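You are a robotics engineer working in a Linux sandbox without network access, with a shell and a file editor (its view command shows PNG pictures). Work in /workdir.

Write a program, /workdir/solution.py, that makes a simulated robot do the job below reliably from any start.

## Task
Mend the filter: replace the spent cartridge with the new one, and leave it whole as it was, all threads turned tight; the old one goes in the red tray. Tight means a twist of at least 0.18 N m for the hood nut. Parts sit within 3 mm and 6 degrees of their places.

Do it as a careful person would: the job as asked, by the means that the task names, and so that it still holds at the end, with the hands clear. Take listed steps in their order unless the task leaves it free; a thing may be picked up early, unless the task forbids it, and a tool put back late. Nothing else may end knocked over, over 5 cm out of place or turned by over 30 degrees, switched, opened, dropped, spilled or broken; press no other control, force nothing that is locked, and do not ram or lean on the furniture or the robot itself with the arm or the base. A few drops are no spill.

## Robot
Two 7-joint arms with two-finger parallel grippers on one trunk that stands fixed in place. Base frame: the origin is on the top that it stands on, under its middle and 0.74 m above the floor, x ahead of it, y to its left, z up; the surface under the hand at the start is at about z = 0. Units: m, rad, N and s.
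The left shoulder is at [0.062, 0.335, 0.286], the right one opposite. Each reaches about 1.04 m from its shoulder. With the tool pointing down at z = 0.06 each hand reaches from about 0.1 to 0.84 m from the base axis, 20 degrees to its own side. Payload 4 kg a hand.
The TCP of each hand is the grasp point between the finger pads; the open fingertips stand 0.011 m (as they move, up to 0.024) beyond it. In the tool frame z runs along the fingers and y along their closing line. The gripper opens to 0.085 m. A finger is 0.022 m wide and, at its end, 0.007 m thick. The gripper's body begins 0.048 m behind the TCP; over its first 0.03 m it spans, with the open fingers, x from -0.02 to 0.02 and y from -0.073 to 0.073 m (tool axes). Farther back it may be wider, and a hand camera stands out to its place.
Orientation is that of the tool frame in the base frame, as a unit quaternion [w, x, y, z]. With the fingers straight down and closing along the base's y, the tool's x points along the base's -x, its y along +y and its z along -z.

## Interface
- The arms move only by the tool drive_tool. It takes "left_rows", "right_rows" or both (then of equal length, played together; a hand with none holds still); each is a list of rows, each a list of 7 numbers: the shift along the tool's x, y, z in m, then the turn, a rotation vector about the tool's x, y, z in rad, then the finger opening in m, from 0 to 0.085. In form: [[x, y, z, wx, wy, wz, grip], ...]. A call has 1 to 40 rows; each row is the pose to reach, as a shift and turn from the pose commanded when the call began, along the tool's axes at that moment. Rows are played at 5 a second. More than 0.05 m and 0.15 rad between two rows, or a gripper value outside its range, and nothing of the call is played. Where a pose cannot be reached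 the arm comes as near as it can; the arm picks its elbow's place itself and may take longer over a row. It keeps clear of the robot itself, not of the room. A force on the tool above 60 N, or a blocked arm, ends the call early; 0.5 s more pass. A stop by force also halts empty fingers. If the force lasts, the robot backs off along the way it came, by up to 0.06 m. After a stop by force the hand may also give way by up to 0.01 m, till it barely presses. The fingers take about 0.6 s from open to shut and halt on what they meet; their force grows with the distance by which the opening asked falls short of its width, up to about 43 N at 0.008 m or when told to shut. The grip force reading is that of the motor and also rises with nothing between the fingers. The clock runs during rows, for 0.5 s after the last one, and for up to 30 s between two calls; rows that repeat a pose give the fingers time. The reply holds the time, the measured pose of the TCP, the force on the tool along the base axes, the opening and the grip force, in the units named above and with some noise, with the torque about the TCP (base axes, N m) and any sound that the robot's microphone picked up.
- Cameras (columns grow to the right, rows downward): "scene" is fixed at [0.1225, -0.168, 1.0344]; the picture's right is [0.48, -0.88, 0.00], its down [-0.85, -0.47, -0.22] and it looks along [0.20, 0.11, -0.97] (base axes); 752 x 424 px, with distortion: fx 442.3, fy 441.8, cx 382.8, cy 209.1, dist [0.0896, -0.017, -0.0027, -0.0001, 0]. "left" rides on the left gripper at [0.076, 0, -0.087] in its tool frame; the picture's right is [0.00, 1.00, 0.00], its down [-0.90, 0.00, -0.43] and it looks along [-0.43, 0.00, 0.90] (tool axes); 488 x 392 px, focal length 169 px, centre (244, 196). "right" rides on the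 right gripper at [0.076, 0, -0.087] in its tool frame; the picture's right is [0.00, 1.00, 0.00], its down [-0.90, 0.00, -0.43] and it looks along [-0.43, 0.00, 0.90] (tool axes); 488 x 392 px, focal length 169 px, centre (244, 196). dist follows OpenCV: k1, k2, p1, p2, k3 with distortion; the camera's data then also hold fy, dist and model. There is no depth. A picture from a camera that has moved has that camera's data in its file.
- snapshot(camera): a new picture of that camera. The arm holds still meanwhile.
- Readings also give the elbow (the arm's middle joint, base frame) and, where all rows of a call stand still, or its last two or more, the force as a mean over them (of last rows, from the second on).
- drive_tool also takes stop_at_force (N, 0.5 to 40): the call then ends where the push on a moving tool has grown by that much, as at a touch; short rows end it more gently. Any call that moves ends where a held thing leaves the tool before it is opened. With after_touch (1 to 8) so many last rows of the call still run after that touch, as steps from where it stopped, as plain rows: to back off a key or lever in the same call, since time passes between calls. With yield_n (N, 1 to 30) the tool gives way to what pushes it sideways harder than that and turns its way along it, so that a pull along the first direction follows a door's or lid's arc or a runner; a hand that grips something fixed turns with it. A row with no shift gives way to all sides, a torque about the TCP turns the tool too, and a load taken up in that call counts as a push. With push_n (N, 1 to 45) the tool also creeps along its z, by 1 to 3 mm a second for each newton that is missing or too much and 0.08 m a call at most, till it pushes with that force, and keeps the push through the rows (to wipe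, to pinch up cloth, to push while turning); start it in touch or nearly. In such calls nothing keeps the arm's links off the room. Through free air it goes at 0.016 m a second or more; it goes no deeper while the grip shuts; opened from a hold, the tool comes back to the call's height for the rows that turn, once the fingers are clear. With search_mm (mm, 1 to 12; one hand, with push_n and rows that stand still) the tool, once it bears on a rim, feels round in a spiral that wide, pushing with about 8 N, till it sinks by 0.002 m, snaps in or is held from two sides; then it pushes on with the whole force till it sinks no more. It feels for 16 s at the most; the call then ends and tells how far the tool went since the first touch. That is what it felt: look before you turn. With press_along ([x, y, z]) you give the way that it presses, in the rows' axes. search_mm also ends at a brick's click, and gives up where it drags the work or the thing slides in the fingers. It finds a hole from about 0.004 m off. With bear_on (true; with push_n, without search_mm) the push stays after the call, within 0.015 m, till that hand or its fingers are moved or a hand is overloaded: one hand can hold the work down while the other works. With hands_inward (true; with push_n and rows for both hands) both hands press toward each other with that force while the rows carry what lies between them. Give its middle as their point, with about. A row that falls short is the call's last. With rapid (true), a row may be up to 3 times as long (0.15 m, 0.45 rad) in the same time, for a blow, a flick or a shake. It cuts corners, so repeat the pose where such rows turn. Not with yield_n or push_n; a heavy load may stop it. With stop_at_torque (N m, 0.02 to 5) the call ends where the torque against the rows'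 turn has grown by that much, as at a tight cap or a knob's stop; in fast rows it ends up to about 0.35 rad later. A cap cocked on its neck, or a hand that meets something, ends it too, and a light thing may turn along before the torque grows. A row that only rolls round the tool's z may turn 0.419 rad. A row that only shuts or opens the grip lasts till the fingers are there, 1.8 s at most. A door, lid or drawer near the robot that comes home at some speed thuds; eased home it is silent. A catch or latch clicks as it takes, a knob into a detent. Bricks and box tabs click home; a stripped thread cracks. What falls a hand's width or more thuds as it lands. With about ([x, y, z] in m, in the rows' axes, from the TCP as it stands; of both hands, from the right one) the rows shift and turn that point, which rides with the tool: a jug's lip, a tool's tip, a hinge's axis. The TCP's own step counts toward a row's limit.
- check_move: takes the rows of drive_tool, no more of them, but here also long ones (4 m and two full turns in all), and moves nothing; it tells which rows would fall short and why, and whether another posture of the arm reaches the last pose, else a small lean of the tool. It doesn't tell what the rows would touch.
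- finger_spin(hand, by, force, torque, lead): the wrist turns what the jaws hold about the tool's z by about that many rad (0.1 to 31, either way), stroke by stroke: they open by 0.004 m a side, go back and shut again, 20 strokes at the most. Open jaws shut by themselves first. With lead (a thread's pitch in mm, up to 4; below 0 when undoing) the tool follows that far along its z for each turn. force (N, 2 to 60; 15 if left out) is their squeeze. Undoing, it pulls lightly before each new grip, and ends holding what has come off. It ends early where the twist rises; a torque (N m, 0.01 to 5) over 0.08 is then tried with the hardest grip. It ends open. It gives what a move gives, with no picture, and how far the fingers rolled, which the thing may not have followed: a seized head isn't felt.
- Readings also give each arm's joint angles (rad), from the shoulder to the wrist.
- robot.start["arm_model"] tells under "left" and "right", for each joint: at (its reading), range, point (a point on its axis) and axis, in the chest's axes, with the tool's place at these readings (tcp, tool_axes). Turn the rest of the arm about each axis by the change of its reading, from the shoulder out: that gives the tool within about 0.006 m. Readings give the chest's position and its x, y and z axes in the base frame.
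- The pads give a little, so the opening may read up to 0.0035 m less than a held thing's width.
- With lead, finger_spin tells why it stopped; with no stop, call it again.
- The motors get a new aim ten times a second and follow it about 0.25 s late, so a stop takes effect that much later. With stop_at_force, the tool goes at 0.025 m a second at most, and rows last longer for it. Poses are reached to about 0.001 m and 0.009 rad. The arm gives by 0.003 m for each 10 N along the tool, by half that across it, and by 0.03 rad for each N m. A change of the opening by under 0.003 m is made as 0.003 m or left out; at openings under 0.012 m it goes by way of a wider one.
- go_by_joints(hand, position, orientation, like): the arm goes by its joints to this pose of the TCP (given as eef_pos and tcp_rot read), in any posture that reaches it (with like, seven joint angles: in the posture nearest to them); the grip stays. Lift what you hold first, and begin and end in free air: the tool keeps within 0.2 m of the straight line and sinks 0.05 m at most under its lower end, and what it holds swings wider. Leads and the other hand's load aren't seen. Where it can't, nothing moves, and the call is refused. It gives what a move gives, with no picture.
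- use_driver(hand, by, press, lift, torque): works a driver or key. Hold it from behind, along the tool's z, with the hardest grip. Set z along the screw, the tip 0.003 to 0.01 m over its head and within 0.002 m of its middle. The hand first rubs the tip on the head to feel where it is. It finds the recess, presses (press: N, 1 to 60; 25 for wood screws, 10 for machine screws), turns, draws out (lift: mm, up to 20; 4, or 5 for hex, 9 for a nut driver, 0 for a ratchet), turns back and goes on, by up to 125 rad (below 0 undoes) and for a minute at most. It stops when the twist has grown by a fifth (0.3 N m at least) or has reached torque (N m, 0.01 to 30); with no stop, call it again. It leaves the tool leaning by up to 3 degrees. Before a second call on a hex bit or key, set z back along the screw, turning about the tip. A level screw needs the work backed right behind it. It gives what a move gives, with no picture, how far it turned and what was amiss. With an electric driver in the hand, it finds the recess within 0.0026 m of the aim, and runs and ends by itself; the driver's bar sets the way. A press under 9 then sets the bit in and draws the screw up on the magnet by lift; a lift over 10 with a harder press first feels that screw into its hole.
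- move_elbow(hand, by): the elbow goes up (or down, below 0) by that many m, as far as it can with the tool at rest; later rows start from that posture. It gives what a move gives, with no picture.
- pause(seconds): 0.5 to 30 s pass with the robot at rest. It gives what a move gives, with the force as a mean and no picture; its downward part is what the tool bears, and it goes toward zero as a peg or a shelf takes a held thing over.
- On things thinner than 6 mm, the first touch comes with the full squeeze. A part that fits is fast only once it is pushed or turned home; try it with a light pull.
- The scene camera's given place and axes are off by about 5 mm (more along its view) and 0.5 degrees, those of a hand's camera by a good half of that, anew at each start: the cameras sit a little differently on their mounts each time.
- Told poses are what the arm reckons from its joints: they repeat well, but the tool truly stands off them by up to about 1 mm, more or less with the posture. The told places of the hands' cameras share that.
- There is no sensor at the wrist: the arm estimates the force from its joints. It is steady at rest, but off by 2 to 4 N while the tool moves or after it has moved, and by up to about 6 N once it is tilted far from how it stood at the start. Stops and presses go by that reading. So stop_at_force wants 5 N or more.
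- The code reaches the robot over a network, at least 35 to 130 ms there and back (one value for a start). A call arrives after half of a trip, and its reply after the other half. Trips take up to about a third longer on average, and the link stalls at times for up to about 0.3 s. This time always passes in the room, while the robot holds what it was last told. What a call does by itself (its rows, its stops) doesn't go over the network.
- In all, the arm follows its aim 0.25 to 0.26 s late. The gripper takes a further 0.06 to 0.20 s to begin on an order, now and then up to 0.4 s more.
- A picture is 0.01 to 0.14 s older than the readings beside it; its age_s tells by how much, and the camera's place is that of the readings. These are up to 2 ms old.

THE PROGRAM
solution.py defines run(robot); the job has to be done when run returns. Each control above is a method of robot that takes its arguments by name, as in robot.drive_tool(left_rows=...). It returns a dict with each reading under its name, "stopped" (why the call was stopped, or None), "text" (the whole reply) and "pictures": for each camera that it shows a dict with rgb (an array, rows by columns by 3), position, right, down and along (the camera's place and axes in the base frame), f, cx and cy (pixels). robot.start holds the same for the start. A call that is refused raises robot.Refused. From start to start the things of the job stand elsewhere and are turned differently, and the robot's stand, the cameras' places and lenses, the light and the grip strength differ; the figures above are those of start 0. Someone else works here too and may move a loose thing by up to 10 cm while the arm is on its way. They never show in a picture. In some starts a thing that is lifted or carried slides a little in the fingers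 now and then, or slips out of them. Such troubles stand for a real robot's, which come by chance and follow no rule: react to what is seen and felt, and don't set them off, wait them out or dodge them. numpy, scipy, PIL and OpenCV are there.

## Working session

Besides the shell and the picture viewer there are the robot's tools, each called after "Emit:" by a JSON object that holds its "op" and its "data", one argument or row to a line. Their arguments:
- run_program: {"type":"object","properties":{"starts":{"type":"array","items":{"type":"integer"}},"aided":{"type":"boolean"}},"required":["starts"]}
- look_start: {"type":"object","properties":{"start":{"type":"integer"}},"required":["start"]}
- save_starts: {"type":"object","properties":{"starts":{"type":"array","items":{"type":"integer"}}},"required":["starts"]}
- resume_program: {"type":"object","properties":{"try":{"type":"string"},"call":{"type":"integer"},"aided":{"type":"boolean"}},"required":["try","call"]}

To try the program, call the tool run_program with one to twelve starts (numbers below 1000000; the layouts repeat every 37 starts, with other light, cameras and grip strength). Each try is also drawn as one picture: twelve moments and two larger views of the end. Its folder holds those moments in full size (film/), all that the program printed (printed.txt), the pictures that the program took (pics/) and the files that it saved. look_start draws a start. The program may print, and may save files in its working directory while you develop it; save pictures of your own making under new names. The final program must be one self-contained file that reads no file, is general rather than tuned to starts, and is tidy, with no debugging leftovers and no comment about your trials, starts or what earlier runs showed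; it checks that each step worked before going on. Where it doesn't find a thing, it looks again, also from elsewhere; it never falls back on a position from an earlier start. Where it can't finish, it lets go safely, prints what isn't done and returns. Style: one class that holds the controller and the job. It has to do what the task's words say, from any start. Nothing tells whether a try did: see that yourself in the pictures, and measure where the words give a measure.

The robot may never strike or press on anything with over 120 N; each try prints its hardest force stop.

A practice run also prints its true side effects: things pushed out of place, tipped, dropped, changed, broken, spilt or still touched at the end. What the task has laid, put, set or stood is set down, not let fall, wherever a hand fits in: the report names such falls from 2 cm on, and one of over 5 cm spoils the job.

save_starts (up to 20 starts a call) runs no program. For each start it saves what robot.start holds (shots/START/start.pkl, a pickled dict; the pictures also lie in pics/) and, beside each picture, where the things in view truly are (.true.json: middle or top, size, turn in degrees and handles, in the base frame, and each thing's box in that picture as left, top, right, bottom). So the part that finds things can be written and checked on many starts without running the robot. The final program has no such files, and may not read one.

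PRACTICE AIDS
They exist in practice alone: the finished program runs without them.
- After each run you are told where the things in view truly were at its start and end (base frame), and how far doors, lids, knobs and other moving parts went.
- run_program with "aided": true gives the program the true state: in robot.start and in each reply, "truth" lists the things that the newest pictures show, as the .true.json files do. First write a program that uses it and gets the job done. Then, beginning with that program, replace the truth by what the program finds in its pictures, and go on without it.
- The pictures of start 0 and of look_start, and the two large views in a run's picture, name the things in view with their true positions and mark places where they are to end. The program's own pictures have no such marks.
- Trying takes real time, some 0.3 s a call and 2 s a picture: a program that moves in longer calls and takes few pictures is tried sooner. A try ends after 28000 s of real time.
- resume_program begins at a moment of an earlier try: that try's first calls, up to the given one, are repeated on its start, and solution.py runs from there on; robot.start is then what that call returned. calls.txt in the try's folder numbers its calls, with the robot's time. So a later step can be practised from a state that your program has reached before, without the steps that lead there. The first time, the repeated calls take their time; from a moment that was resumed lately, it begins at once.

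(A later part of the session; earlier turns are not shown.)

```bash
cd /workdir && sed -n 1,480p dev/job.py
```

```text
# ---------------------------------------------------------------- the robot and its job

DOWN = frame(axes=np.diag([1.0, -1.0, -1.0]))
AHEAD = upright(0.45, 0.1)              # the middle of the area that is searched for a part not yet seen
ASIDE = frame((0.045, 0, 0))            # from here, the camera has a free view of what was under the empty hand
BEHIND = frame((-0.075, 0, 0))          # and from here, of what was under the part in the hand
SHORT = frame((0, 0, -0.035))           # from here on, the fingers go straight along their length
UPPER_ARM, FOREARM, WRIST = 0.42, 0.314, 0.31  # the lengths from shoulder to elbow, on to the wrist, and on to the TCP
NEAR, FAR = 0.26, 0.72                  # the wrist's least and greatest distance from the shoulder
SWING = 0.75 * np.pi                    # how far the hand rolls to either side; at 0 its camera points outward
BULK = np.array([(0.105, 0, -0.08, 0.02), (0, 0.075, -0.05, 0.02), (0, -0.075, -0.05, 0.02),  # balls round the hand's corners
                 (0, 0, -0.15, 0.06), (0, 0, -WRIST, 0.08)])                                  # and round its wrist
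HOVER = 0.14                            # the empty hand clears the filter at this height
LEVEL = (0.01, 0.01, 0, 0, 0, 0.1)      # how a part that stands on the table may be off
LOOSE = (0.004,) * 3 + (0.1,) * 3       # and one that has fallen
SLIDING = (0.001, 0.0005, 0.001, 0.005, 0.02, 0.005)         # and one in the fingers
SLIDING_NUT = (0.0001, 0.0003, 0.0015, 0.005, 0.01, 0.005)   # a nut is too slim to show its distance from the camera
PITCH, THREAD = 0.001, 0.006            # the thread's pitch, and how far a nut runs on it
TIGHT, MARGIN = 0.18, 0.11              # the twist that counts as tight, and how much more is asked for
BEARING, PUSHES = 16, (20, 26, 32)      # the pushes that keep the filter from turning with a nut, to undo and to tighten it
NOTCH = 0.21                            # how far a nut is turned between two readings of its twist
GIVE = 0.0005                           # how far the arm gives for each newton
PROBES = 0.0009 * np.array([(0, 0), (1, 0), (-1, 0), (0, 1), (0, -1), (0, 0), (2, 1), (-2, -1), (2, -1), (-2, 1)])
ENTRY = {"nut": 0.008, "hood": 0.02, "new cartridge": 0.038}  # how far a part goes down over its studs or into the tub


def grips(sides, width, jaws, ends, keep_upright=True):
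    """Ways to take a part: from each of its like sides, with the fingers leaning by the given degrees from straight down
    and ending at the given place (mm). `rest` is how the part is then laid down, as nearly upright as may be."""
    width, jaws = width * MM, np.array(jaws, float)
    opening = min(1.2 * width + 0.009, 0.082)
    hand, shut = (gripper(np.eye(4), span).shape for span in (opening, width))
    found = []
    for lean, end in ends.items():
        along, down = (spin((-np.radians(angle), 0, 0)) @ (0, 0, -1) for angle in (lean, lean // 90 * 90))
        rest = frame(axes=[jaws, np.cross(jaws, down), -down]) if lean >= 90 else np.eye(4)
        detour = 6.0 * np.radians(lean) if keep_upright else 2.0 * (lean % 90 > 0)
        for yaw in np.arange(sides) * TURN / sides:
            for y in (jaws, -jaws):
                pose = frame(np.array(end) * MM - fingertip(width) * along, np.c_[np.cross(y, along), y, along])
                found.append(Record(pose=upright(yaw=yaw) @ pose, rest=rest @ upright(yaw=-yaw), lean=lean, detour=detour,
                                    width=width, opening=opening, hand=hand, shut=shut))
    return found


ROUND_CARTRIDGE = {0: (0, 0, 40), 45: (0, 8, 36), 90: (0, 10, 28), 135: (0, 8, 20), 180: (0, 0, 16)}
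GRIPS = {"nut": grips(12, 24, (1, 0, 0), {0: (0, 0, 26.4), 45: (0, -2.8, 32.2), 90: (0, -5, 35)})
         + grips(12, 15.5, (1, 0, 0), {135: (0, -2.8, 15.8), 180: (0, 0, 17)}) + grips(12, 41, (0, 0, 1), {90: (0, -2, 20.5)}),
         "hood": grips(1, 62, (0, 1, 0), {0: (0, 0, 7.7), 180: (0, 0, 16)})
         + grips(2, 62, (1, 0, 0), {45: (0, 15, 15), 90: (0, 14, 13), 135: (0, 18, 19)}),
         "new cartridge": grips(4, 50, (1, 0, 0), ROUND_CARTRIDGE) + grips(4, 56, (0, 0, 1), {90: (0, 10, 28)}),
         "spent cartridge": grips(4, 50, (1, 0, 0), ROUND_CARTRIDGE, False) + grips(4, 56, (0, 0, 1), {90: (0, 10, 28)}, False)}
NUT_GRIP = GRIPS["nut"][0]


def above(pose, height):
    return frame((*pose[:2, 3], height), pose[:3, :3])


def lifted(pose, rise):
    return above(pose, pose[2, 3] + rise)


def levelled(pose, height=0.0):
    return upright(*pose[:2, 3], height, heading(pose))


def tilt(tool):
    """The turn about a level axis that takes the tool from pointing straight down to the way it points."""
    x, y, z = tool[:3, 2]
    return np.array([y, -x, 0]) * np.arccos(np.clip(-z, -1, 1)) / max(np.hypot(x, y), 1e-9)


def plumbed(tool):
    return frame(tool[:3, 3], spin(-tilt(tool)) @ tool[:3, :3])


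def misfit(a, b):
    """How far two poses lie apart across the table, for a part about 0.1 m long."""
    return gap(a, b) + 0.05 * Rotation.from_matrix(a[:3, :3] @ b[:3, :3].T).magnitude()


class FilterJob:
    """Takes the filter apart, changes its cartridge and builds it up again. What goes amiss raises RuntimeError."""

    def __init__(self, robot):
        self.robot = robot
        start = robot.start
        self.arms = []
        for name in ("left", "right"):
            model = start["arm_model"][name]
            self.arms.append(Record(name=name, opening=min(start[name + "_width"], 0.085), mount=None, bias=np.zeros(3),
                                    shoulder=start["chest position"] + np.array(model["point"][1]) @ start["chest axes"],
                                    sense=np.sign(np.dot(model["axis"][6], model["tool_axes"][2]))))
        self.arm, self.held, self.hold, self.grip = None, None, None, None
        self.troubles = (RuntimeError, ValueError, robot.Refused)
        self.note(start)
        for arm in self.arms:
            arm.goal, arm.camera = arm.tool, np.linalg.inv(arm.tool) @ make_view(start["pictures"][arm.name]).told
        # A part's seat is its place in the tub's frame; it is mounted while it sits there.
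        self.tub = part("tub", seat=np.eye(4), mounted=True)
        self.hood = part("hood", seat=upright(z=0.046), mounted=True)
        self.nuts = [part("nut", seat=upright(x, 0, 0.052), mounted=True) for x in (0.058, -0.058)]
        self.spent = part("spent cartridge", seat=upright(z=0.008), mounted=True)
        self.new = part("new cartridge", seat=upright(z=0.008))
        self.tray = part("tray")
        self.leaflet = part("leaflet")
        self.parts = [self.hood, self.tub, *self.nuts, self.spent, self.new, self.tray, self.leaflet]
        self.surveyed, self.bad_spots, self.shunned, self.home, self.hindered = [], [], [], None, False

    # ------------------------------------------------------------ the job

    def run(self):
        steps = [("find the parts", self.survey),
                 ("take the first nut off", self.put_aside, self.nuts[0]),
                 ("take the second nut off", self.put_aside, self.nuts[1]),
                 ("take the hood off", self.put_aside, self.hood),
                 ("put the spent cartridge in the tray", self.discard),
                 ("put the new cartridge in", self.put_on, self.new),
                 ("put the hood on", self.put_on, self.hood),
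                 ("put the first nut on", self.put_on, self.nuts[0]),
                 ("tighten the first nut", self.tighten, self.nuts[0]),
                 ("put the second nut on", self.put_on, self.nuts[1]),
                 ("tighten the second nut", self.tighten, self.nuts[1]),
                 ("set the filter straight", self.straighten),
                 ("check the result", self.inspect)]
        for k, (name, *step) in enumerate(steps):
            if not self.insist(name, *step):
                self.give_up()
                print("Not done:", "; ".join(later[0] for later in steps[k:]))
                return
        print("The filter is mended.")

    def insist(self, name, step, *things):
        for attempt in range(8):
            try:
                if attempt:
                    self.draw_back()
                step(*things)
                return True
            except self.troubles as trouble:
                print(f"While trying to {name}: {trouble}")
        return False

    def give_up(self):
        for step in (self.draw_back, self.park):
            try:
                step()
            except self.troubles as trouble:
                print(f"While letting go: {trouble}")

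    def survey(self):
        """Finds the parts, and measures the filter and the hand's camera against each other."""
        pictures = self.robot.start["pictures"]
        self.surveyed = [make_view(pictures["scene"])] + [
            make_view(pictures[arm.name], screens=[gripper(arm.tool, arm.width)]) for arm in self.arms]
        for thing in (self.leaflet, self.tub, self.tray, self.new):
            if thing.pose is None:
                self.spot(thing, self.surveyed, 0.8)
        self.choose_arm(self.tray, self.new)
        for thing in (self.tray, self.new):
            if thing.pose is None and not self.spot(thing, self.surveyed[3:], 0.8):
                self.seek(thing)
        self.choose_arm(self.tray, self.new)

    def put_aside(self, thing):
        if thing.mounted:
            self.pick(thing, self.tub)
        self.stand_up(thing)

    def stand_up(self, thing):
        """Leaves a part standing on the table; one that has fallen over is righted a quarter turn at a time."""
        for _ in range(7):
            self.park()
            if thing.fallen:
                self.locate(thing)
            if not thing.fallen:
                return
            self.pick(thing, thing)
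        raise RuntimeError(f"the {thing.kind} doesn't come to stand upright")

    def discard(self):
        for _ in range(3):
            if self.held is self.spent and self.grip.lean % 90 == 0:
                break
            self.park()
            if self.spent.fallen:
                self.locate(self.spent)
            self.pick(self.spent, self.tray)

        def ground():
            out = self.tray.pose[:2, 3] - self.arm.shoulder[:2]
            reach = np.linalg.norm(out)
            shift = np.clip(np.clip(reach, NEAR, FAR - 0.03) - reach, -0.017, 0.017) * out / reach
            floor = upright(*shift, 0.004) @ self.tray.pose
            return min((turned(floor, k * TURN / 4) for k in range(4)), key=lambda pose: self.strain(self.laying(pose)))

        self.hover(self.tray, lambda: self.laying(ground()))
        self.set_down(ground())
        if self.spent.fallen:
            self.locate(self.spent)
        self.hover(self.tray, lambda: self.over(self.tray.pose, swing=np.clip(self.swing(), -SWING, SWING)))
        if np.abs(apply(np.linalg.inv(self.tray.pose), self.middle(self.spent))).max() > 0.042:
            raise RuntimeError("the spent cartridge isn't in the tray")

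    def put_on(self, thing):
        """Sets a part on its seat, or a nut on its stud."""
        if thing is self.new and not self.tub.oriented:
            self.park()
            self.orient(self.tub)
        if self.held is not thing or thing.fallen:
            self.stand_up(thing)
            self.pick(thing, self.tub, thing.seat)
        rest, entry = THREAD if thing.kind == "nut" else 0, ENTRY[thing.kind]

        def aim():
            seat = lifted(self.tub.pose @ thing.seat, rest)
            if thing.kind != "nut":
                return self.carrying(seat)
            across = heading(seat) + TURN / 4 + heading(self.hold)
            return self.handiest([self.carrying(upright(*seat[:3, 3], across + k * np.pi)) for k in (0, 1)])

        self.hover(self.tub, aim)
        if thing is self.new and not self.tub.oriented:
            raise RuntimeError("the tub has been moved")
        self.travel(aim())
        self.gauge(self.look(), self.tub, 0.003)
        for offset in PROBES:
            self.move(lifted(aim(), entry + 0.006), step=0.012)
            self.gauge(self.look(), self.tub, 0.003)
            probe = aim() @ frame((*offset, 0))
            self.move(lifted(probe, entry + 0.003))
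            if self.bear_down(probe):
                break
            self.move(lifted(self.arm.tool, 0.005), step=0.003)
        else:
            thing.fallen, thing.oriented, self.tub.oriented = True, False, False
            raise RuntimeError(f"the {thing.kind} doesn't go into its place")
        thing.mounted, self.held = True, None
        thing.pose = lifted(self.tub.pose @ thing.seat, rest)
        self.release()
        if not self.seated(thing):
            thing.mounted, thing.fallen = False, True
            raise RuntimeError(f"the {thing.kind} doesn't sit in its place")

    def seated(self, thing):
        view = self.look()
        if not self.spot(self.tub, [view]):
            view = self.hover(self.tub, lambda: self.over(self.tub.pose))
        seat = thing.pose
        fit([view], self.scene(), [([thing], (0.002, 0.002, 0.002, 0.02, 0.02, 0.05))])
        off = np.linalg.norm(thing.pose[:3, 3] - seat[:3, 3])
        thing.pose = seat
        return thing.fitted > 0.4 and off < 0.003

    def straighten(self):
        """Slides the filter back to where it stood, if turning the nuts has shifted it."""
        for _ in range(2):
            self.hover(self.tub, self.over_filter)
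            if misfit(self.tub.pose, self.home) < 0.0025:
                return
            self.grasp(self.hood, self.home @ self.hood.seat)
            hold = np.linalg.inv(self.arm.tool) @ self.tub.pose
            self.move(self.home @ np.linalg.inv(hold), step=0.004, turn=0.05, stop_at_force=15)
            place(self.group(self.tub), levelled(self.arm.tool @ hold) @ self.hood.seat)
            self.release()

    def over_filter(self):
        """The tool over the filter, turned so that its camera sees both nuts."""
        return self.handiest([self.over(self.tub.pose, yaw=heading(self.tub.pose) + k * TURN / 4) for k in (-1, 1)])

    def inspect(self):
        self.hover(self.tub, self.over_filter)
        for thing in (self.hood, *self.nuts):
            if not self.seated(thing):
                raise RuntimeError(f"the {thing.kind} doesn't sit in its place")
        self.move(self.leaned(above(self.arm.tool, 0.22)))

    # ------------------------------------------------------------ the nuts

    def roll(self, angle, opening, turn=0.4, sink=(0.0, 0.0), **options):
        """Sets the opening, then rolls the hand clockwise about its own axis while it sinks from one depth to another."""
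        first = int(opening == self.arm.opening and angle != 0)
        self.arm.opening = opening
        shares = np.linspace(0, 1, int(np.ceil(abs(angle) / turn)) + 1)[first:]
        if self.drive([frame((0, 0, np.interp(t, (0, 1), sink)), spin((0, 0, angle * t))) for t in shares], **options):
            raise RuntimeError("the hand was stopped while it rolled")

    def rise(self, nut):
        return nut.pose[2, 3] - nut.seat[2, 3]

    def round_nut(self, nut, swing):
        return self.over(nut.pose, nut.pose[2, 3] + NUT_GRIP.pose[2, 3], swing=swing)

    def regrip(self, nut, swing):
        """Lets go of a nut on its stud, rolls back and closes on it anew, centred by eye."""
        if abs(self.swing() - swing) > 0.1:
            self.roll(self.swing() - swing, NUT_GRIP.opening)
            self.gauge(self.look(), self.tub)
            self.move(self.round_nut(nut, swing))
        self.squeeze(nut, 0.021)

    def stroke(self, nut, angle, **options):
        """Turns the gripped nut along its thread; the hand leans on it a little, so that the filter stays put."""
        sink, lean = PITCH * angle / TURN, 0.0 if "push_n" in options else 0.0012
        nut.pose = above(nut.pose, nut.seat[2, 3] + np.clip(self.rise(nut) - sink, 0, THREAD))
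        self.roll(angle, self.arm.opening, sink=(lean, lean + sink), **{"turn": 0.3, **options})

    def unscrew(self, nut):
        """Undoes a nut, and ends holding it just over its stud."""
        self.grip = NUT_GRIP
        self.hover(nut, lambda: self.round_nut(nut, -SWING), True)
        self.reach_for(nut, lambda: self.round_nut(nut, -SWING))
        if self.rise(nut) < 0.0001:
            self.squeeze(nut, 0.0)
            self.stroke(nut, -0.8, turn=0.1, push_n=BEARING)
        for _ in range(int((THREAD - self.rise(nut)) / PITCH * np.pi / SWING) + 2):
            self.regrip(nut, -SWING)
            self.stroke(nut, -2 * SWING)
        self.take(nut)
        if not self.comes_free():
            self.held, nut.mounted, nut.pose = None, True, lifted(self.tub.pose @ nut.seat, THREAD - PITCH)
            self.stroke(nut, 2 * SWING)
            raise RuntimeError("the filter came up with the nut")

    def tighten(self, nut):
        """Runs a nut down, then bears on it and turns it on till one high reading or two fair ones show it to be tight."""
        self.grip = NUT_GRIP
        self.hover(nut, lambda: self.round_nut(nut, SWING), True)
        self.reach_for(nut, lambda: self.round_nut(nut, SWING))
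        while self.rise(nut) > 1.2 * PITCH:
            self.regrip(nut, SWING)
            self.stroke(nut, 2 * SWING)
        readings, twists, slides = [], [0.0], 0
        for _ in range(12):
            self.regrip(nut, SWING)
            twist, slid = self.wind(nut, PUSHES[min(slides, len(PUSHES) - 1)], readings)
            twists, slides = sorted(twists + [twist])[-2:], slides + slid
            margin = MARGIN if slides < len(PUSHES) else MARGIN / 3
            if twists[1] > TIGHT + 2 * margin or np.mean(twists) > TIGHT + margin:
                print(f"A nut is tight; the twist on it read {twists[1]:.2f} N m.")
                nut.pose = self.tub.pose @ nut.seat
                self.release()
                return
        raise RuntimeError("the nut doesn't get tight")

    def wind(self, nut, push, readings):
        """Turns the gripped nut in small steps till it resists; tells its twist then, and whether the filter slid."""
        self.roll(0, 0.0)
        self.roll(0, 0.0, push_n=push)
        for _ in np.arange(0, 2 * SWING, NOTCH):
            before = heading(self.tub.pose)
            self.stroke(nut, NOTCH, turn=NOTCH / 3, push_n=push)
            readings.append(self.arm.twist)
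            if not self.spot(self.tub, [self.look()]):
                raise RuntimeError("the filter isn't seen under the hand")
            slid = wrap(before - heading(self.tub.pose)) > 0.04
            if slid or readings[-1] - np.percentile(readings, 40) > TIGHT + MARGIN / 2:
                break
        # The reading has an offset that stays while the arm is at rest: what drops as the fingers open is the twist.
        self.roll(0, NUT_GRIP.opening)
        twist = readings[-1] - self.arm.twist
        self.roll(0, NUT_GRIP.opening, sink=(-GIVE * push, 0))
        return twist, slid

    # ------------------------------------------------------------ taking and leaving parts

    def pick(self, thing, to, seat=None):
        """Takes a part up, held so that the same hand can bring it to another part, or to a seat on that."""
        self.choose_arm(thing, to)
        if thing.kind == "nut" and thing.mounted:
            self.unscrew(thing)
        else:
            self.grasp(thing, None if seat is None or thing.kind == "nut" else to.pose @ seat)
            self.take(thing)
            if thing is self.hood and 0.8 < thing.pose[2, 2] < 0.999:
                # A tilted hood may be cocked on a stud; it lets go of that as it is levelled about its highest edge.
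                rim = apply(thing.pose, thing.shape.corners[thing.shape.corners[:, 2] == 0])[:, 2].max()
                self.move(self.leaned(self.carrying(levelled(thing.pose, rim))), step=0.003, turn=0.05)
            if gap(thing.pose, self.tub.pose) < 0.06 and not self.comes_free():
                self.held, thing.fallen = None, True
                self.shunned.append(self.arm.tool)
                raise RuntimeError(f"the filter came up with the {thing.kind}")
        self.move(self.leaned(above(self.arm.goal, self.safe_height())), step=0.012)

    def comes_free(self):
        """Lifts the held part a little and tells whether the filter stays down; if not, both are lowered again."""
        self.move(lifted(self.arm.goal, 0.012), step=0.004)
        view, group, shares = self.look(), self.group(self.tub), []
        before = group[0].pose
        for rise in (0, 0.012):
            place(group, lifted(before, rise))
            fit([view], self.scene(), [(group, (0.001, 0.001, 0, 0, 0, 0.03))], (3, 2, 1.5))
            shares.append((2 * group[0].fitted + self.tub.fitted) / 3)
        place(group, before)
        if shares[1] <= max(shares[0], 0.35):
            return True
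        self.move(lifted(self.arm.goal, -0.012), step=0.003)
        return False

    def grasp(self, thing, goal):
        """Closes the fingers on a part, in a way that also suits the pose it is to be brought to."""
        def cost(grip):
            there = 0 if goal is None else self.strain(goal @ grip.pose) - self.strain(thing.pose @ grip.pose)
            return self.awkwardness(thing, thing.pose, grip) + max(there, 0)

        def aim():
            self.grip = min((grip for grip in GRIPS[thing.kind] if thing.fallen or grip.lean == 0), key=cost)
            return self.leaned(thing.pose @ self.grip.pose)

        for _ in range(3):
            if thing is self.new and not (thing.oriented or thing.fallen):
                self.orient(thing)
            self.hover(thing, aim, True)
            if thing is not self.new or thing.oriented or thing.fallen:
                break
        else:
            raise RuntimeError(f"the {thing.kind} doesn't stay where it is")
        hold = np.linalg.inv(thing.pose) @ aim()
        self.reach_for(thing, lambda: thing.pose @ hold)
        self.squeeze(thing, self.grip.width - 0.008)
        self.gauge(self.look(), thing)

    def reach_for(self, thing, aim):
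        """Lowers the open hand round a part."""
        if misfit(aim() @ SHORT, self.arm.tool) > 0.002:
            self.move(above(aim() @ SHORT, self.arm.tool[2, 3]))
        for short in (SHORT, np.eye(4)):
            if self.feel(aim() @ short, 0.005, 10):
                self.shunned.append(aim())
                raise RuntimeError(f"the fingers met something on their way to the {thing.kind}")
            self.gauge(self.look(), thing)
        self.move(aim())

    def squeeze(self, thing, opening):
        self.roll(0, opening)
        if not -0.0025 < self.arm.width - self.grip.width < 0.0055:
            raise RuntimeError(f"the fingers didn't close on the {thing.kind}")

    def take(self, thing):
        self.held, self.hold, thing.mounted = thing, np.linalg.inv(self.arm.tool) @ thing.pose, False

    def carrying(self, pose):
        """The tool's pose that puts the held part at a pose."""
        return pose @ np.linalg.inv(self.hold)

    def bear_down(self, tool):
        """Lowers the held part till it bears, and tells whether that was at the given pose of the tool."""
        for _ in range(3):
            height = self.arm.tool[2, 3]
            if not self.move(lifted(tool, -0.007), step=0.002, stop_at_force=7):
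                return False
            if self.arm.tool[2, 3] < tool[2, 3] + 0.0025:
                return True
            if self.arm.tool[2, 3] > height - 0.006:
                return False
        return False

    def laying(self, ground):
        """The tool's pose that lays the held part down, as its grip allows, at a pose on a level surface."""
        rest = ground @ self.grip.rest
        rest[:2, 3] -= self.middle(self.held, rest)[:2] - ground[:2, 3]
        tool = self.leaned(self.carrying(rest), strict=False)
        return lifted(tool, ground[2, 3] - lowest(self.held, tool @ self.hold))

    def set_down(self, ground):
        thing = self.held
        self.travel(self.laying(ground))
        doubtful = not self.gauge_hold(self.look())
        tool = self.laying(ground)
        touched = self.feel(lifted(tool, 0.008), 0.005, 10) or self.feel(lifted(tool, -0.025), 0.002, 7)
        rise = self.arm.tool[2, 3] - tool[2, 3]
        if not touched or rise > 0.02:
            raise RuntimeError(f"the {thing.kind} didn't come to rest where it should")
        self.release()
        thing.fallen = self.grip.lean >= 90 or doubtful or abs(rise) > 0.005
        if not thing.fallen:
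            thing.pose = levelled(thing.pose, ground[2, 3])
```

```bash
cd /workdir && sed -n 480,990p dev/job.py
```

```text
            thing.pose = levelled(thing.pose, ground[2, 3])
            thing.fallen = not self.spot(thing, [self.look()])

    def release(self):
        self.held = None
        if self.arm.opening < self.arm.width - 0.001:
            self.roll(0, min(self.arm.width + 0.016, 0.085))
        if slant(self.arm.tool) > 0.3 and self.arm.tool[2, 3] < HOVER - 0.01:
            self.move(self.arm.tool @ SHORT, step=0.015)
        self.move(above(self.arm.tool, max(self.arm.tool[2, 3], HOVER)), step=0.015)

    def park(self):
        """Lays the held part on a free spot of the table, so that it can be taken again."""
        thing = self.held
        if thing is None:
            return

        def cost(ground):
            tool = self.laying(ground)
            total = self.strain(tool) + self.crowding(tool, self.grip, thing) + 10 * gap(ground, self.tub.pose)
            if self.grip.lean >= 90 and thing is not self.spent:
                onward = [grip for grip in GRIPS[thing.kind] if grip.lean == self.grip.lean // 90 * 90 - 45]
                total += min(self.awkwardness(thing, tool @ self.hold, grip) for grip in onward)
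            return total

        ground = min((upright(*spot, 0, k * TURN / 12) for spot in self.free_spots(thing) for k in range(12)), key=cost)
        self.bad_spots.append(ground[:2, 3])
        self.set_down(ground)
        self.bad_spots.pop()

    def free_spots(self, thing):
        """A few bare places near the filter, with as much room as may be for a part and for the hand that takes it."""
        wanted = {"nut": 0.06, "hood": 0.095}.get(thing.kind, 0.08) + 0.03 * (self.grip.lean > 0)
        span = np.arange(-0.4, 0.4, 0.005)
        places = lattice(span, span) + self.tub.pose[:2, 3]
        free = np.any([bare_table(view, places) for view in self.surveyed], 0)
        clear = cv2.distanceTransform(free.astype(np.uint8), cv2.DIST_L2, 5)[::3, ::3].ravel() * 0.005
        places = places[::3, ::3].reshape(-1, 2)
        near = KDTree(self.outlines([thing])[:, :2]).query(places)[0]
        room = np.minimum.reduce([clear + 0.02, near, [self.room(np.r_[p, 0]) for p in places]])
        reach = np.linalg.norm(places - self.arm.shoulder[:2], axis=1)
        cost = np.linalg.norm(places - self.tub.pose[:2, 3], axis=1) + 10 * np.maximum(wanted - room, 0)
        good = (room > 0.04) & (reach > NEAR + 0.03) & (reach < FAR - 0.04) & (places[:, 0] > 0.1)
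        spots = []
        for spot in places[good][np.argsort(cost[good])]:
            if len(spots) < 6 and all(np.linalg.norm(spot - p) > 0.05 for p in spots + self.bad_spots):
                spots.append(spot)
        if not spots:
            raise RuntimeError(f"there is no free spot for the {thing.kind}")
        return spots

    def draw_back(self):
        """Gets the hand clear after a mishap; a part that it holds stays in it."""
        if self.hindered:
            self.hindered = False
            self.stow(self.arm.tool[None, :3, 3], 1.0)
        if self.arm is not None and self.held is None:
            self.release()
        elif self.arm is not None:
            self.move(above(self.arm.tool, max(self.safe_height(), self.arm.tool[2, 3])), step=0.012)

    # ------------------------------------------------------------ looking

    def scene(self):
        return [thing for thing in self.parts if thing.pose is not None]

    def outlines(self, group, around=None):
        """Points on the edges of all parts but some; only the near ones, if a point is given."""
        points = np.vstack([apply(t.pose, t.shape.points[::3]) for t in besides(self.scene(), group)])
        distances = np.zeros(len(points)) if around is None else np.linalg.norm(points - around, axis=1)
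        return points[distances < max(distances.min() + MM, 0.13)]

    def group(self, thing):
        """The parts that move together with a part, the most telling one first."""
        return [t for t in self.parts if t.mounted] if thing.mounted else [thing]

    @staticmethod
    def middle(thing, pose=None):
        return apply(thing.pose if pose is None else pose, (0, 0, thing.shape.corners[:, 2].max() / 2))

    def look(self):
        arm = self.arm
        picture = self.robot.snapshot(camera=arm.name)["pictures"][arm.name]
        view = make_view(picture, np.eye(4) if arm.mount is None else arm.mount)
        tool = view.told @ np.linalg.inv(arm.camera)
        shift = tool[:3, 3] - arm.tool[:3, 3]
        arm.tool, arm.goal, arm.bias = tool, frame(shift) @ arm.goal, arm.bias + shift
        view.screens = [gripper(arm.tool, arm.width)]
        if self.held is not None:
            self.held.pose = arm.tool @ self.hold
        return view

    def spot(self, thing, views, radius=0.0):
        """Looks for a part within a radius of where it is thought to be, and tells whether it is there."""
        group = self.group(thing)
        lead, known = group[0], thing.pose is not None
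        others = besides(self.scene(), group)
        for member in group if not known else ():
            member.pose = AHEAD @ (LEANING if member is self.leaflet else member.seat if member.mounted else np.eye(4))
        spread = {"leaflet": (0.02, 0, 0, 0, 0, 0), "tray": (0,) * 6}.get(thing.kind, LEVEL)
        start = best = lead.pose
        record = 0.0
        for view in views:
            screens = view.screens + besides(others, [self.tray])
            for score, pose in search(view, group, screens, start[:2, 3] if radius else None, radius):
                if score >= LOOKS[lead.kind].sure[0]:
                    place(group, pose)
                    fit([view], others + group, [(group, spread)])
                    if lead.fitted >= LOOKS[lead.kind].sure[1] and score + lead.fitted > record:
                        record, best = score + lead.fitted, lead.pose
            place(group, start)
        place(group, best)
        for member in group:
            if not record and not known:
                member.pose = None
            elif record and (not known or gap(start, best) > 0.025):
                member.oriented = False
                self.home = member.pose if member is self.tub else self.home
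        return record > 0

    def gauge_hold(self, view):
        """Measures how the held part sits in the fingers, in which it may have slid, and tells whether that is clear."""
        results, spread = [], SLIDING_NUT if self.held.kind == "nut" and self.grip.lean == 0 else SLIDING
        for pose in [lifted(self.held.pose, -drop) for drop in (0, 0.003, 0.006, 0.009)]:
            self.held.pose, jaws = pose, Record(shape=None, pose=self.arm.tool)
            fit([view], self.scene(), [([jaws, self.held], spread)])
            results.append((self.held.fitted - 0.02 * len(results), self.held.pose))
        self.held.fitted, self.held.pose = max(results, key=lambda r: r[0])
        self.take(self.held)
        return self.held.fitted > 0.3

    def gauge(self, view, thing=None, turn=0.05):
        """Measures the held part, and another one that has hardly moved."""
        if self.held is not None and not self.gauge_hold(view) and self.held is not self.spent:
            self.held.fallen = True
            raise RuntimeError(f"the {self.held.kind} isn't clearly seen in the fingers")
        if thing is not None:
            group, before = self.group(thing), thing.pose
            movers = [(group, np.array(LOOSE) / 3 if thing.fallen else (0.003, 0.003, 0, 0, 0, turn))]
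            if thing is self.tub and self.hood.mounted:
                movers.append(([self.hood], (0.0003, 0.0003, 0, 0, 0, 0.004)))
            fit([view], self.scene(), movers)
            share = group[0].fitted
            found = share > 0.45 or not thing.fallen and (self.spot(thing, [view]) or self.spot(thing, [view], 0.06))
            if not found and share < 0.3:
                raise RuntimeError(f"the {group[0].kind} isn't seen where it should be")
            if gap(thing.pose, before) > 0.009:
                raise RuntimeError(f"the {thing.kind} has been moved")

    def hover(self, thing, aim, opened=False):
        """Brings the hand over the pose that aim gives, and follows the part there if it has been moved."""
        for _ in range(4):
            target, before = aim(), thing.pose
            if opened:
                self.arm.opening = self.grip.opening
            self.travel(target if self.held is None else self.outlook(target))
            if thing.fallen:
                return None
            view = self.look()
            if self.held is not None:
                self.gauge(view)
            if self.spot(thing, [view]) or self.spot(thing, [view], 0.14):
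                if misfit(thing.pose, before) < 0.02:
                    return view
            elif thing.mounted or thing is self.tray:
                self.seek(thing)
            else:
                thing.fallen = True
                raise RuntimeError(f"the {thing.kind} no longer stands where it stood")
        raise RuntimeError(f"the {thing.kind} doesn't stay where it is")

    def outlook(self, tool):
        """A pose from which the camera sees the place that the held part hides at a pose of the tool."""
        options = [self.over(tool, tool[2, 3], yaw=heading(tool) + yaw) @ BEHIND for yaw in (0, 1.5, -1.5)]
        return min(options, key=lambda option: self.strain(option) + abs(wrap(heading(option) - heading(tool))))

    def locate(self, thing):
        """Finds how a part lies that may have fallen, from pictures taken all round it."""
        self.draw_back()
        known, centre, hint = thing.pose, self.middle(thing), None
        for k in range(12):
            views = self.look_round(centre)
            merit = self.make_out(thing, views, centre, 0.06 if hint else 0.2) if len(views) > 1 else 0
            if hint and (merit > 1.0 or hint.merit > 1.25):
                thing.pose = thing.pose if merit > hint.merit - 0.25 else hint.pose
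                break
            if merit > 1.2 and gap(frame(self.middle(thing)), frame(centre)) < 0.05:
                break
            hint = Record(merit=merit, pose=thing.pose) if merit > 1.0 else None
            centre = self.middle(thing) if hint else self.middle(thing, known) + spin((0, 0, 2.4 * k)) @ (0.15, 0, 0)
        else:
            thing.pose = known
            raise RuntimeError(f"the {thing.kind} isn't to be found")
        thing.oriented = False
        if thing is self.hood and thing.pose[:3, 0] @ known[:3, 0] < 0:
            thing.pose = thing.pose @ upright(yaw=np.pi)
        if thing.pose[2, 2] > 0.997 and thing.pose[2, 3] < 0.002:
            thing.pose, thing.fallen = levelled(thing.pose), False

    def look_round(self, centre):
        """Pictures of a place from those of its sides that the hand can get to."""
        views = []
        for swing in np.linspace(1, -1, 4) * np.copysign(SWING, self.swing()):
            tool = self.over(frame(centre), 0.165, swing=swing) @ ASIDE
            if self.strain(self.leaned(tool, strict=False)) < 3:
                self.arm.opening = 0.085
                self.travel(tool, 0.165)
                views.append(self.look())
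        return views

    def make_out(self, thing, views, centre, radius):
        """Sets a fallen part to the pose that suits some pictures best, and tells how well that is, from 0 to 2."""
        record, best, others = 0.0, thing.pose, besides(self.scene(), [thing])
        screens = [t for t in besides(others, [self.hood, self.tray]) if t.kind == "nut" or not t.mounted]
        for score, pose in search_fallen(views, thing, screens, centre, radius):
            for thing.pose in face_up(views, others, thing, pose) if "cartridge" in thing.kind else [pose]:
                fit(views, self.scene(), [([thing], LOOSE)])
                if score > 0.4 and score + thing.fitted > record and self.room(self.middle(thing)) > -0.02:
                    record, best = score + thing.fitted, thing.pose
        if thing.kind == "nut":
            best = best @ upright(yaw=-np.arctan2(best[2, 0], best[2, 1]))
        thing.pose = best
        return record

    def seek(self, thing):
        """Looks for a missing part from higher up, and then from other places."""
        near = next((t.pose for t in (thing, self.tub) if t.pose is not None), self.arm.tool)
        for turn in (0, 0.5, -0.5):
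            out = spin((0, 0, turn)) @ (near[:3, 3] - self.arm.shoulder) * (1, 1, 0)
            middle = frame(self.arm.shoulder + out * np.clip(1, *np.array([0.33, 0.55]) / np.linalg.norm(out)))
            for swing in (0, 2.1, -2.1):
                tool = self.over(middle, 0.24, swing=swing)
                if self.strain(tool) < np.pi:
                    self.travel(tool, 0.24)
                    views = [self.look(), make_view(self.robot.snapshot(camera="scene")["pictures"]["scene"])]
                    if self.spot(thing, views, 0.8 if thing.pose is None else 0.2 + 0.4 * abs(turn)):
                        return
        raise RuntimeError(f"the {thing.kind} isn't to be found")

    def read_front(self, thing, views):
        """Turns the model of a keyed part the right way round, if its marks show."""
        yaws = np.arange(0, TURN - 0.1, LOOKS[thing.kind].period)
        poses = [turned(thing.pose, yaw) for yaw in yaws]
        sign = front_signs if thing is self.new else label_sign if self.hood.mounted else slot_sign
        signs = np.max([[sign(view, self.scene(), pose) for pose in poses] for view in views], 0)
        if max(signs) > sorted(signs)[-2] + 0.15:
            yaw = yaws[np.argmax(signs)]
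            if thing is self.tub:
                self.home = turned(self.home, yaw)
                for other in besides(self.parts, [thing, self.new, self.tray, self.leaflet]):
                    other.seat = upright(yaw=-yaw) @ other.seat
            thing.pose, thing.oriented = turned(thing.pose, yaw), True

    def orient(self, thing):
        """Looks at a keyed part from one side after another, till it shows which way it faces."""
        tried = []

        def aim():
            tools = [self.over(thing.pose, yaw=heading(thing.pose) + k * TURN / 8) @ ASIDE for k in range(8)]
            costs = [self.strain(tool) + 4 * sum(misfit(tool, old) < 0.02 for old in tried) for tool in tools]
            return tools[np.argmin(costs + np.tile([2, 0], 4))]

        for _ in range(7):
            self.read_front(thing, [self.hover(thing, aim)])
            if thing.oriented:
                return
            tried.append(self.arm.tool)
        raise RuntimeError(f"it isn't to be seen which way the {thing.kind} faces")

    def calibrate(self):
        """Finds how the hand's camera sits on its mount, from views of the filter from all round."""
        arm = self.arm
        if self.tub.pose is None:
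            self.seek(self.tub)
        group, views, poses, cameras = self.group(self.tub), [], [], []
        for swing in np.linspace(1, -1, 4) * SWING * np.sign(self.swing()):
            views.append(self.hover(self.tub, lambda: self.over(self.tub.pose, swing=swing) @ ASIDE))
            poses.append(group[0].pose)
            cameras.append(np.linalg.inv(frame(-arm.bias) @ arm.tool) @ views[-1].told)
        middle = blend(poses)
        if max(misfit(pose, middle) for pose in poses) > 0.012:
            raise RuntimeError("the filter has been moved")
        shift = np.mean([(middle - pose)[:3, 3] @ view.pose[:3, :3] for view, pose in zip(views, poses)], 0)
        for view in views:
            view.pose = view.told @ frame(shift)
        place(group, middle)
        fit(views, self.scene(), [(group, LEVEL), (views, (0.003,) * 3 + (0.006,) * 3)], (3, 2, 2, 1.5, 1.5))
        if self.tub.fitted < 0.45:
            raise RuntimeError("the views of the filter don't agree")
        arm.mount, arm.camera = np.linalg.inv(views[0].told) @ views[0].pose, blend(cameras)
        if all(other.mount is None for other in besides(self.arms, [arm])):
            self.home = self.tub.pose
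        self.surveyed += views
        if self.hood.mounted:
            self.read_front(self.tub, views)

    # ------------------------------------------------------------ where the hands may go

    def choose_arm(self, *things):
        """Sets an arm that reaches the filter and these parts to work, and gets the other one out of its way."""
        things = [thing for thing in (self.tub, *things) if thing.pose is not None]
        places = np.array([thing.pose[:3, 3] for thing in things] or [self.arms[0].tool[:3, 3]])
        slack = np.array([0.07 * (thing is self.tray) for thing in things] or [0])

        def margin(arm):
            reach = np.linalg.norm((places - arm.shoulder)[:, :2], axis=1)
            return min(*(reach + slack - NEAR), *(FAR - 0.02 + slack - reach), self.before_leaflet(arm.shoulder * (1, 1, 0)) / 4)

        if self.arm is None or margin(self.arm) < -0.04:
            self.arm = max(self.arms, key=lambda arm: min(margin(arm), 0.03))
        self.stow(np.vstack([places, *[t.pose[:3, 3] for t in self.scene()[:-1]]]), 0.34)
        if self.arm.mount is None:
            self.calibrate()

    def stow(self, places, berth):
        """Takes the idle hand so far from the working arm's way to some places, or else as far as it goes."""
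        worker, held, idle = self.arm, self.held, besides(self.arms, [self.arm])[0]
        swept = np.vstack([worker.shoulder + t * (places - worker.shoulder) for t in (0.5, 0.75, 1)])[:, :2]

        def distance(place):
            return min(np.linalg.norm(swept - place[:2], axis=1).min(), berth)

        options = [idle.shoulder * (1, 1, 0) + spin((0, 0, a)) @ (0.29, 0, 0.36) for a in np.arange(-1.5, 1.55, 0.1)]
        options = [p for p in options if self.leaflet.pose is not None and self.before_leaflet(p * (1, 1, 0)) > -0.07]
        best = max(options, key=lambda p: distance(p) - 0.05 * np.linalg.norm(p - idle.tool[:3, 3]), default=None)
        if best is not None and distance(idle.tool[:3, 3]) < min(distance(best) - 0.03, berth - 0.06):
            self.arm, self.held = idle, None
            try:
                self.travel(self.over(frame(best), swing=np.clip(self.swing(), -SWING, SWING)), best[2])
            finally:
                self.arm, self.held = worker, held

    def before_leaflet(self, point):
        """How far a point lies in front of the leaflet, which leans toward the wall."""
        return 1.0 if self.leaflet.pose is None else apply(np.linalg.inv(self.leaflet.pose), point)[2]

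    def room(self, point):
        """How far a point is from the leaflet, the arms' feet and the post between them."""
        feet = [np.linalg.norm(arm.shoulder[:2] - point[:2]) - (0.07 if arm is self.arm else 0.09) for arm in self.arms]
        return min(self.before_leaflet(point), np.linalg.norm(point[:2]) - 0.07, *feet)

    def posture(self, tool):
        """How the arm stands at a pose of the tool, with its elbow up: how far it reaches, and how much its wrist bends."""
        way = apply(tool, (0, 0, -WRIST)) - self.arm.shoulder
        reach, side = np.linalg.norm(way), np.array([-way[1], way[0], 0]) / np.linalg.norm(way[:2])
        dip = np.arccos(np.clip((reach ** 2 + FOREARM ** 2 - UPPER_ARM ** 2) / (2 * reach * FOREARM), -1, 1))
        return reach, np.arccos(np.clip(tool[:3, 2] @ spin(dip * side) @ way / reach, -1, 1))

    def strain(self, tool):
        """How awkward a pose of the tool is: its swing, and more where the arm is at its limits or the hand lacks room."""
        room = min(min(self.room(point), point[2]) - girth for point, girth in zip(apply(tool, BULK[:, :3]), BULK[:, 3]))
        (reach, bend), swing = self.posture(tool), abs(self.swing(tool))
        return swing + 20 * max(swing - 2.5, 0) + 150 * max(-room, 0) + 100 * max(NEAR - reach, reach - FAR, 0) \
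            + 40 * max(bend - 1.8, 0) + 5 * sum(misfit(tool, pose) < 0.024 for pose in self.shunned)

    def crowding(self, tool, grip, thing):
        """More strain where the hand comes close to other parts or the table, on its way to a pose or as it closes there."""
        points = self.outlines(self.group(thing), apply(tool, (0, 0, -0.06)))
        way = [tool, tool @ SHORT, lifted(tool @ SHORT, 0.025)] if slant(tool) > 0.2 else [tool]
        hands = [Record(shape=grip.hand, pose=pose) for pose in way] + [Record(shape=grip.shut, pose=tool)]
        free = min(clearance(hand, points) for hand in hands)
        return 400 * max(0.007 - free, 0) + 2000 * max(0.001 - free, -apply(tool, grip.hand.corners)[:, 2].min(), 0)

    def awkwardness(self, thing, pose, grip):
        """How ill a grip suits a part at a pose."""
        tool = pose @ grip.pose
        if tool[2, 2] > -0.55:
            return np.inf
        return self.strain(tool) + self.crowding(self.leaned(tool, strict=False), grip, thing) + grip.detour

    def handiest(self, tools):
        return min(tools, key=self.strain)

    def azimuth(self, pose):
        return np.arctan2(*(pose[:3, 3] - self.arm.shoulder)[1::-1])

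    def swing(self, tool=None):
        """How far a pose of the tool, or else the tool as it stands, is rolled from the middle of its range."""
        if tool is None:
            return wrap(self.swing(self.arm.tool) + self.arm.roll) - self.arm.roll
        return wrap(heading(plumbed(tool)) - self.azimuth(tool))

    def over(self, pose, height=HOVER, yaw=None, swing=None):
        """The tool pointing down over a pose, at a yaw or a swing, or else in the handiest way."""
        if yaw is None and swing is None:
            return self.handiest([self.over(pose, height, swing=s) for s in np.linspace(-2, 2, 9)])
        return upright(*pose[:2, 3], height, self.azimuth(pose) + swing if yaw is None else yaw) @ DOWN

    def leaned(self, tool, strict=True):
        """A pose of the tool, leaning about the TCP as little as it takes for the arm to reach it."""
        axis = spin((0, 0, self.azimuth(tool))) @ (0, 1, 0)
        for lean in sorted(np.arange(-15, 16) * 0.02, key=abs):
            option = frame(tool[:3, 3], spin(lean * axis) @ tool[:3, :3])
            if NEAR < self.posture(option)[0] < FAR:
                return option
        if strict:
            raise RuntimeError("that is out of the arm's reach")
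        return tool

    def safe_height(self):
        """The height at which the hand, and what it holds, clears everything on the table."""
        top = max([apply(t.pose, t.shape.corners)[:, 2].max() for t in besides(self.scene(), [self.held, self.leaflet])] + [0])
        hang = 0.025
        if self.held is not None:
            hang = max(self.arm.tool[2, 3] - lowest(self.held, self.held.pose), -lowest(self.held, DOWN @ self.hold))
        return max(top + hang + 0.02, HOVER)

    # ------------------------------------------------------------ moving

    def note(self, reply):
        for arm in self.arms:
            turn = Rotation.from_quat(np.roll(reply[arm.name + "_tcp_rot"], -1))
            arm.tool = frame(reply[arm.name + "_eef_pos"] + arm.bias, turn.as_matrix())
            arm.width, arm.joints = reply[arm.name + "_width"], reply[arm.name + "_joint angles"]
            arm.roll, arm.twist = arm.sense * arm.joints[6], reply[arm.name + "_wrist_torque"][2]
        if self.held is not None:
            self.held.pose = self.arm.tool @ self.hold

    def drive(self, poses, **options):
        """Plays poses that are given in the tool's frame, and tells why it was stopped, if it was."""
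        arm = self.arm
        rows = np.c_[np.array(poses)[:, :3, 3], self.turns(poses), np.full(len(poses), arm.opening)].tolist()
        reply = self.robot.drive_tool(**{arm.name + "_rows": rows}, **options)
        self.note(reply)
        # A move lands a little beside the commanded pose, and it is that which the next rows start from.
        goal = arm.goal @ poses[-1]
        reached = not reply["stopped"] and np.linalg.norm(goal[:3, 3] - arm.tool[:3, 3]) < 0.0015
        arm.goal = blend([goal, arm.tool], (0.7, 0.3)) if reached else arm.tool
        if self.held is not None and arm.width < self.grip.width - 0.0025:
            thing, self.held = self.held, None
            thing.pose, thing.fallen = levelled(thing.pose), True
            raise RuntimeError(f"the {thing.kind} slipped out of the fingers")
        return reply["stopped"]

    @staticmethod
    def turns(poses):
        """The poses' rotation vectors, going on past half a turn."""
        turns = np.array([Rotation.from_matrix(pose[:3, :3]).as_rotvec() for pose in poses])
        turns[:, 2] = np.unwrap(turns[:, 2])
        return turns

    def move(self, target, step=0.04, turn=0.14, **options):
        """Goes straight to a pose, rolling the way that the wrist allows, and tells whether a touch stopped it."""
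        for _ in range(4):
            start, plumb = self.arm.goal, plumbed(self.arm.goal)
            shift, tip = target[:3, 3] - start[:3, 3], tilt(target) - tilt(start)
            yaw = wrap(heading(plumbed(target)) - heading(plumb))
            if gap(target, start) > 0.02 or abs(yaw) > 0.3:
                about = self.swing(target) - self.swing() + wrap(self.azimuth(target) - self.azimuth(start))
                yaw = about + wrap(yaw - about)
            angle = abs(yaw) + 1.5 * np.linalg.norm(tip)
            count = int(max(np.linalg.norm(shift) / step, angle / turn)) + 1
            way = [frame(start[:3, 3] + t * shift, spin(tilt(start) + t * tip) @ spin((0, 0, t * yaw)) @ plumb[:3, :3])
                   for t in np.arange(1, count + 1)[:39] / count if t * angle < 2.9]
            stopped = self.drive([np.linalg.inv(start) @ pose for pose in way + way[-1:]], **options)
            if stopped and "stop_at_force" in options:
                return True
            if stopped:
                raise RuntimeError(stopped)
            if len(way) == count and np.linalg.norm(self.arm.tool[:3, 3] - target[:3, 3]) < 0.006:
                return False
        self.shunned.append(target)
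        self.hindered = True
        raise RuntimeError("the arm doesn't get to where it should")

    def feel(self, target, step, force):
        """Goes slowly to a pose, and tells whether something stands in the way; a stop that doesn't repeat is none."""
        for _ in range(4):
            before = self.arm.tool[:3, 3]
            if not self.move(target, step=step, stop_at_force=force):
                return False
            if np.linalg.norm(self.arm.tool[:3, 3] - before) < 0.003:
                break
        return True

    def unwind(self):
        """Bends the wrist the usual way again, high in the air; once tilting has turned it over, it can't roll freely."""
        arm = self.arm
        self.move(self.leaned(above(arm.tool, 0.32)))
        tool = self.leaned(self.over(arm.tool, 0.32, swing=0))
        self.note(self.robot.go_by_joints(hand=arm.name, position=(tool[:3, 3] - arm.bias).tolist(),
                                          orientation=np.roll(Rotation.from_matrix(tool[:3, :3]).as_quat(), 1).tolist(),
                                          like=[*map(float, arm.joints[:4]), 0.0, 1.3, 0.0]))
        arm.goal = arm.tool

    def travel(self, target, height=0.0):
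        """Goes over a pose of the tool, by way of a safe height and round the arm's own foot; it tilts only on the spot."""
        height = max(self.safe_height(), height)
        if self.arm.tool[2, 3] < height - 0.005:
            self.move(self.leaned(above(self.arm.tool, height)), step=0.02)
        if misfit(self.arm.tool, target) > 0.02:
            if slant(self.arm.tool) > 0.35:
                self.move(self.leaned(plumbed(self.arm.tool)))
            if self.arm.joints[5] < -0.3:
                self.unwind()
            if slant(target) > 0.35:
                self.travel(plumbed(target), height)
        halfway = ((self.arm.tool + target)[:3, 3] / 2 - self.arm.shoulder) * (1, 1, 0)
        if np.linalg.norm(halfway) < NEAR and abs(wrap(self.azimuth(target) - self.azimuth(self.arm.tool))) > 0.8:
            way = frame(self.arm.shoulder + halfway / np.linalg.norm(halfway) * (NEAR + 0.04))
            self.move(self.over(way, self.arm.tool[2, 3], swing=(self.swing() + self.swing(target)) / 2))
        if self.arm.tool[2, 3] > height + 0.03:
            self.move(self.leaned(above(target, self.arm.tool[2, 3])))
        self.move(self.leaned(above(target, height)), step=0.04 if self.held is None else 0.03)


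def run(robot):
    FilterJob(robot).run()
```

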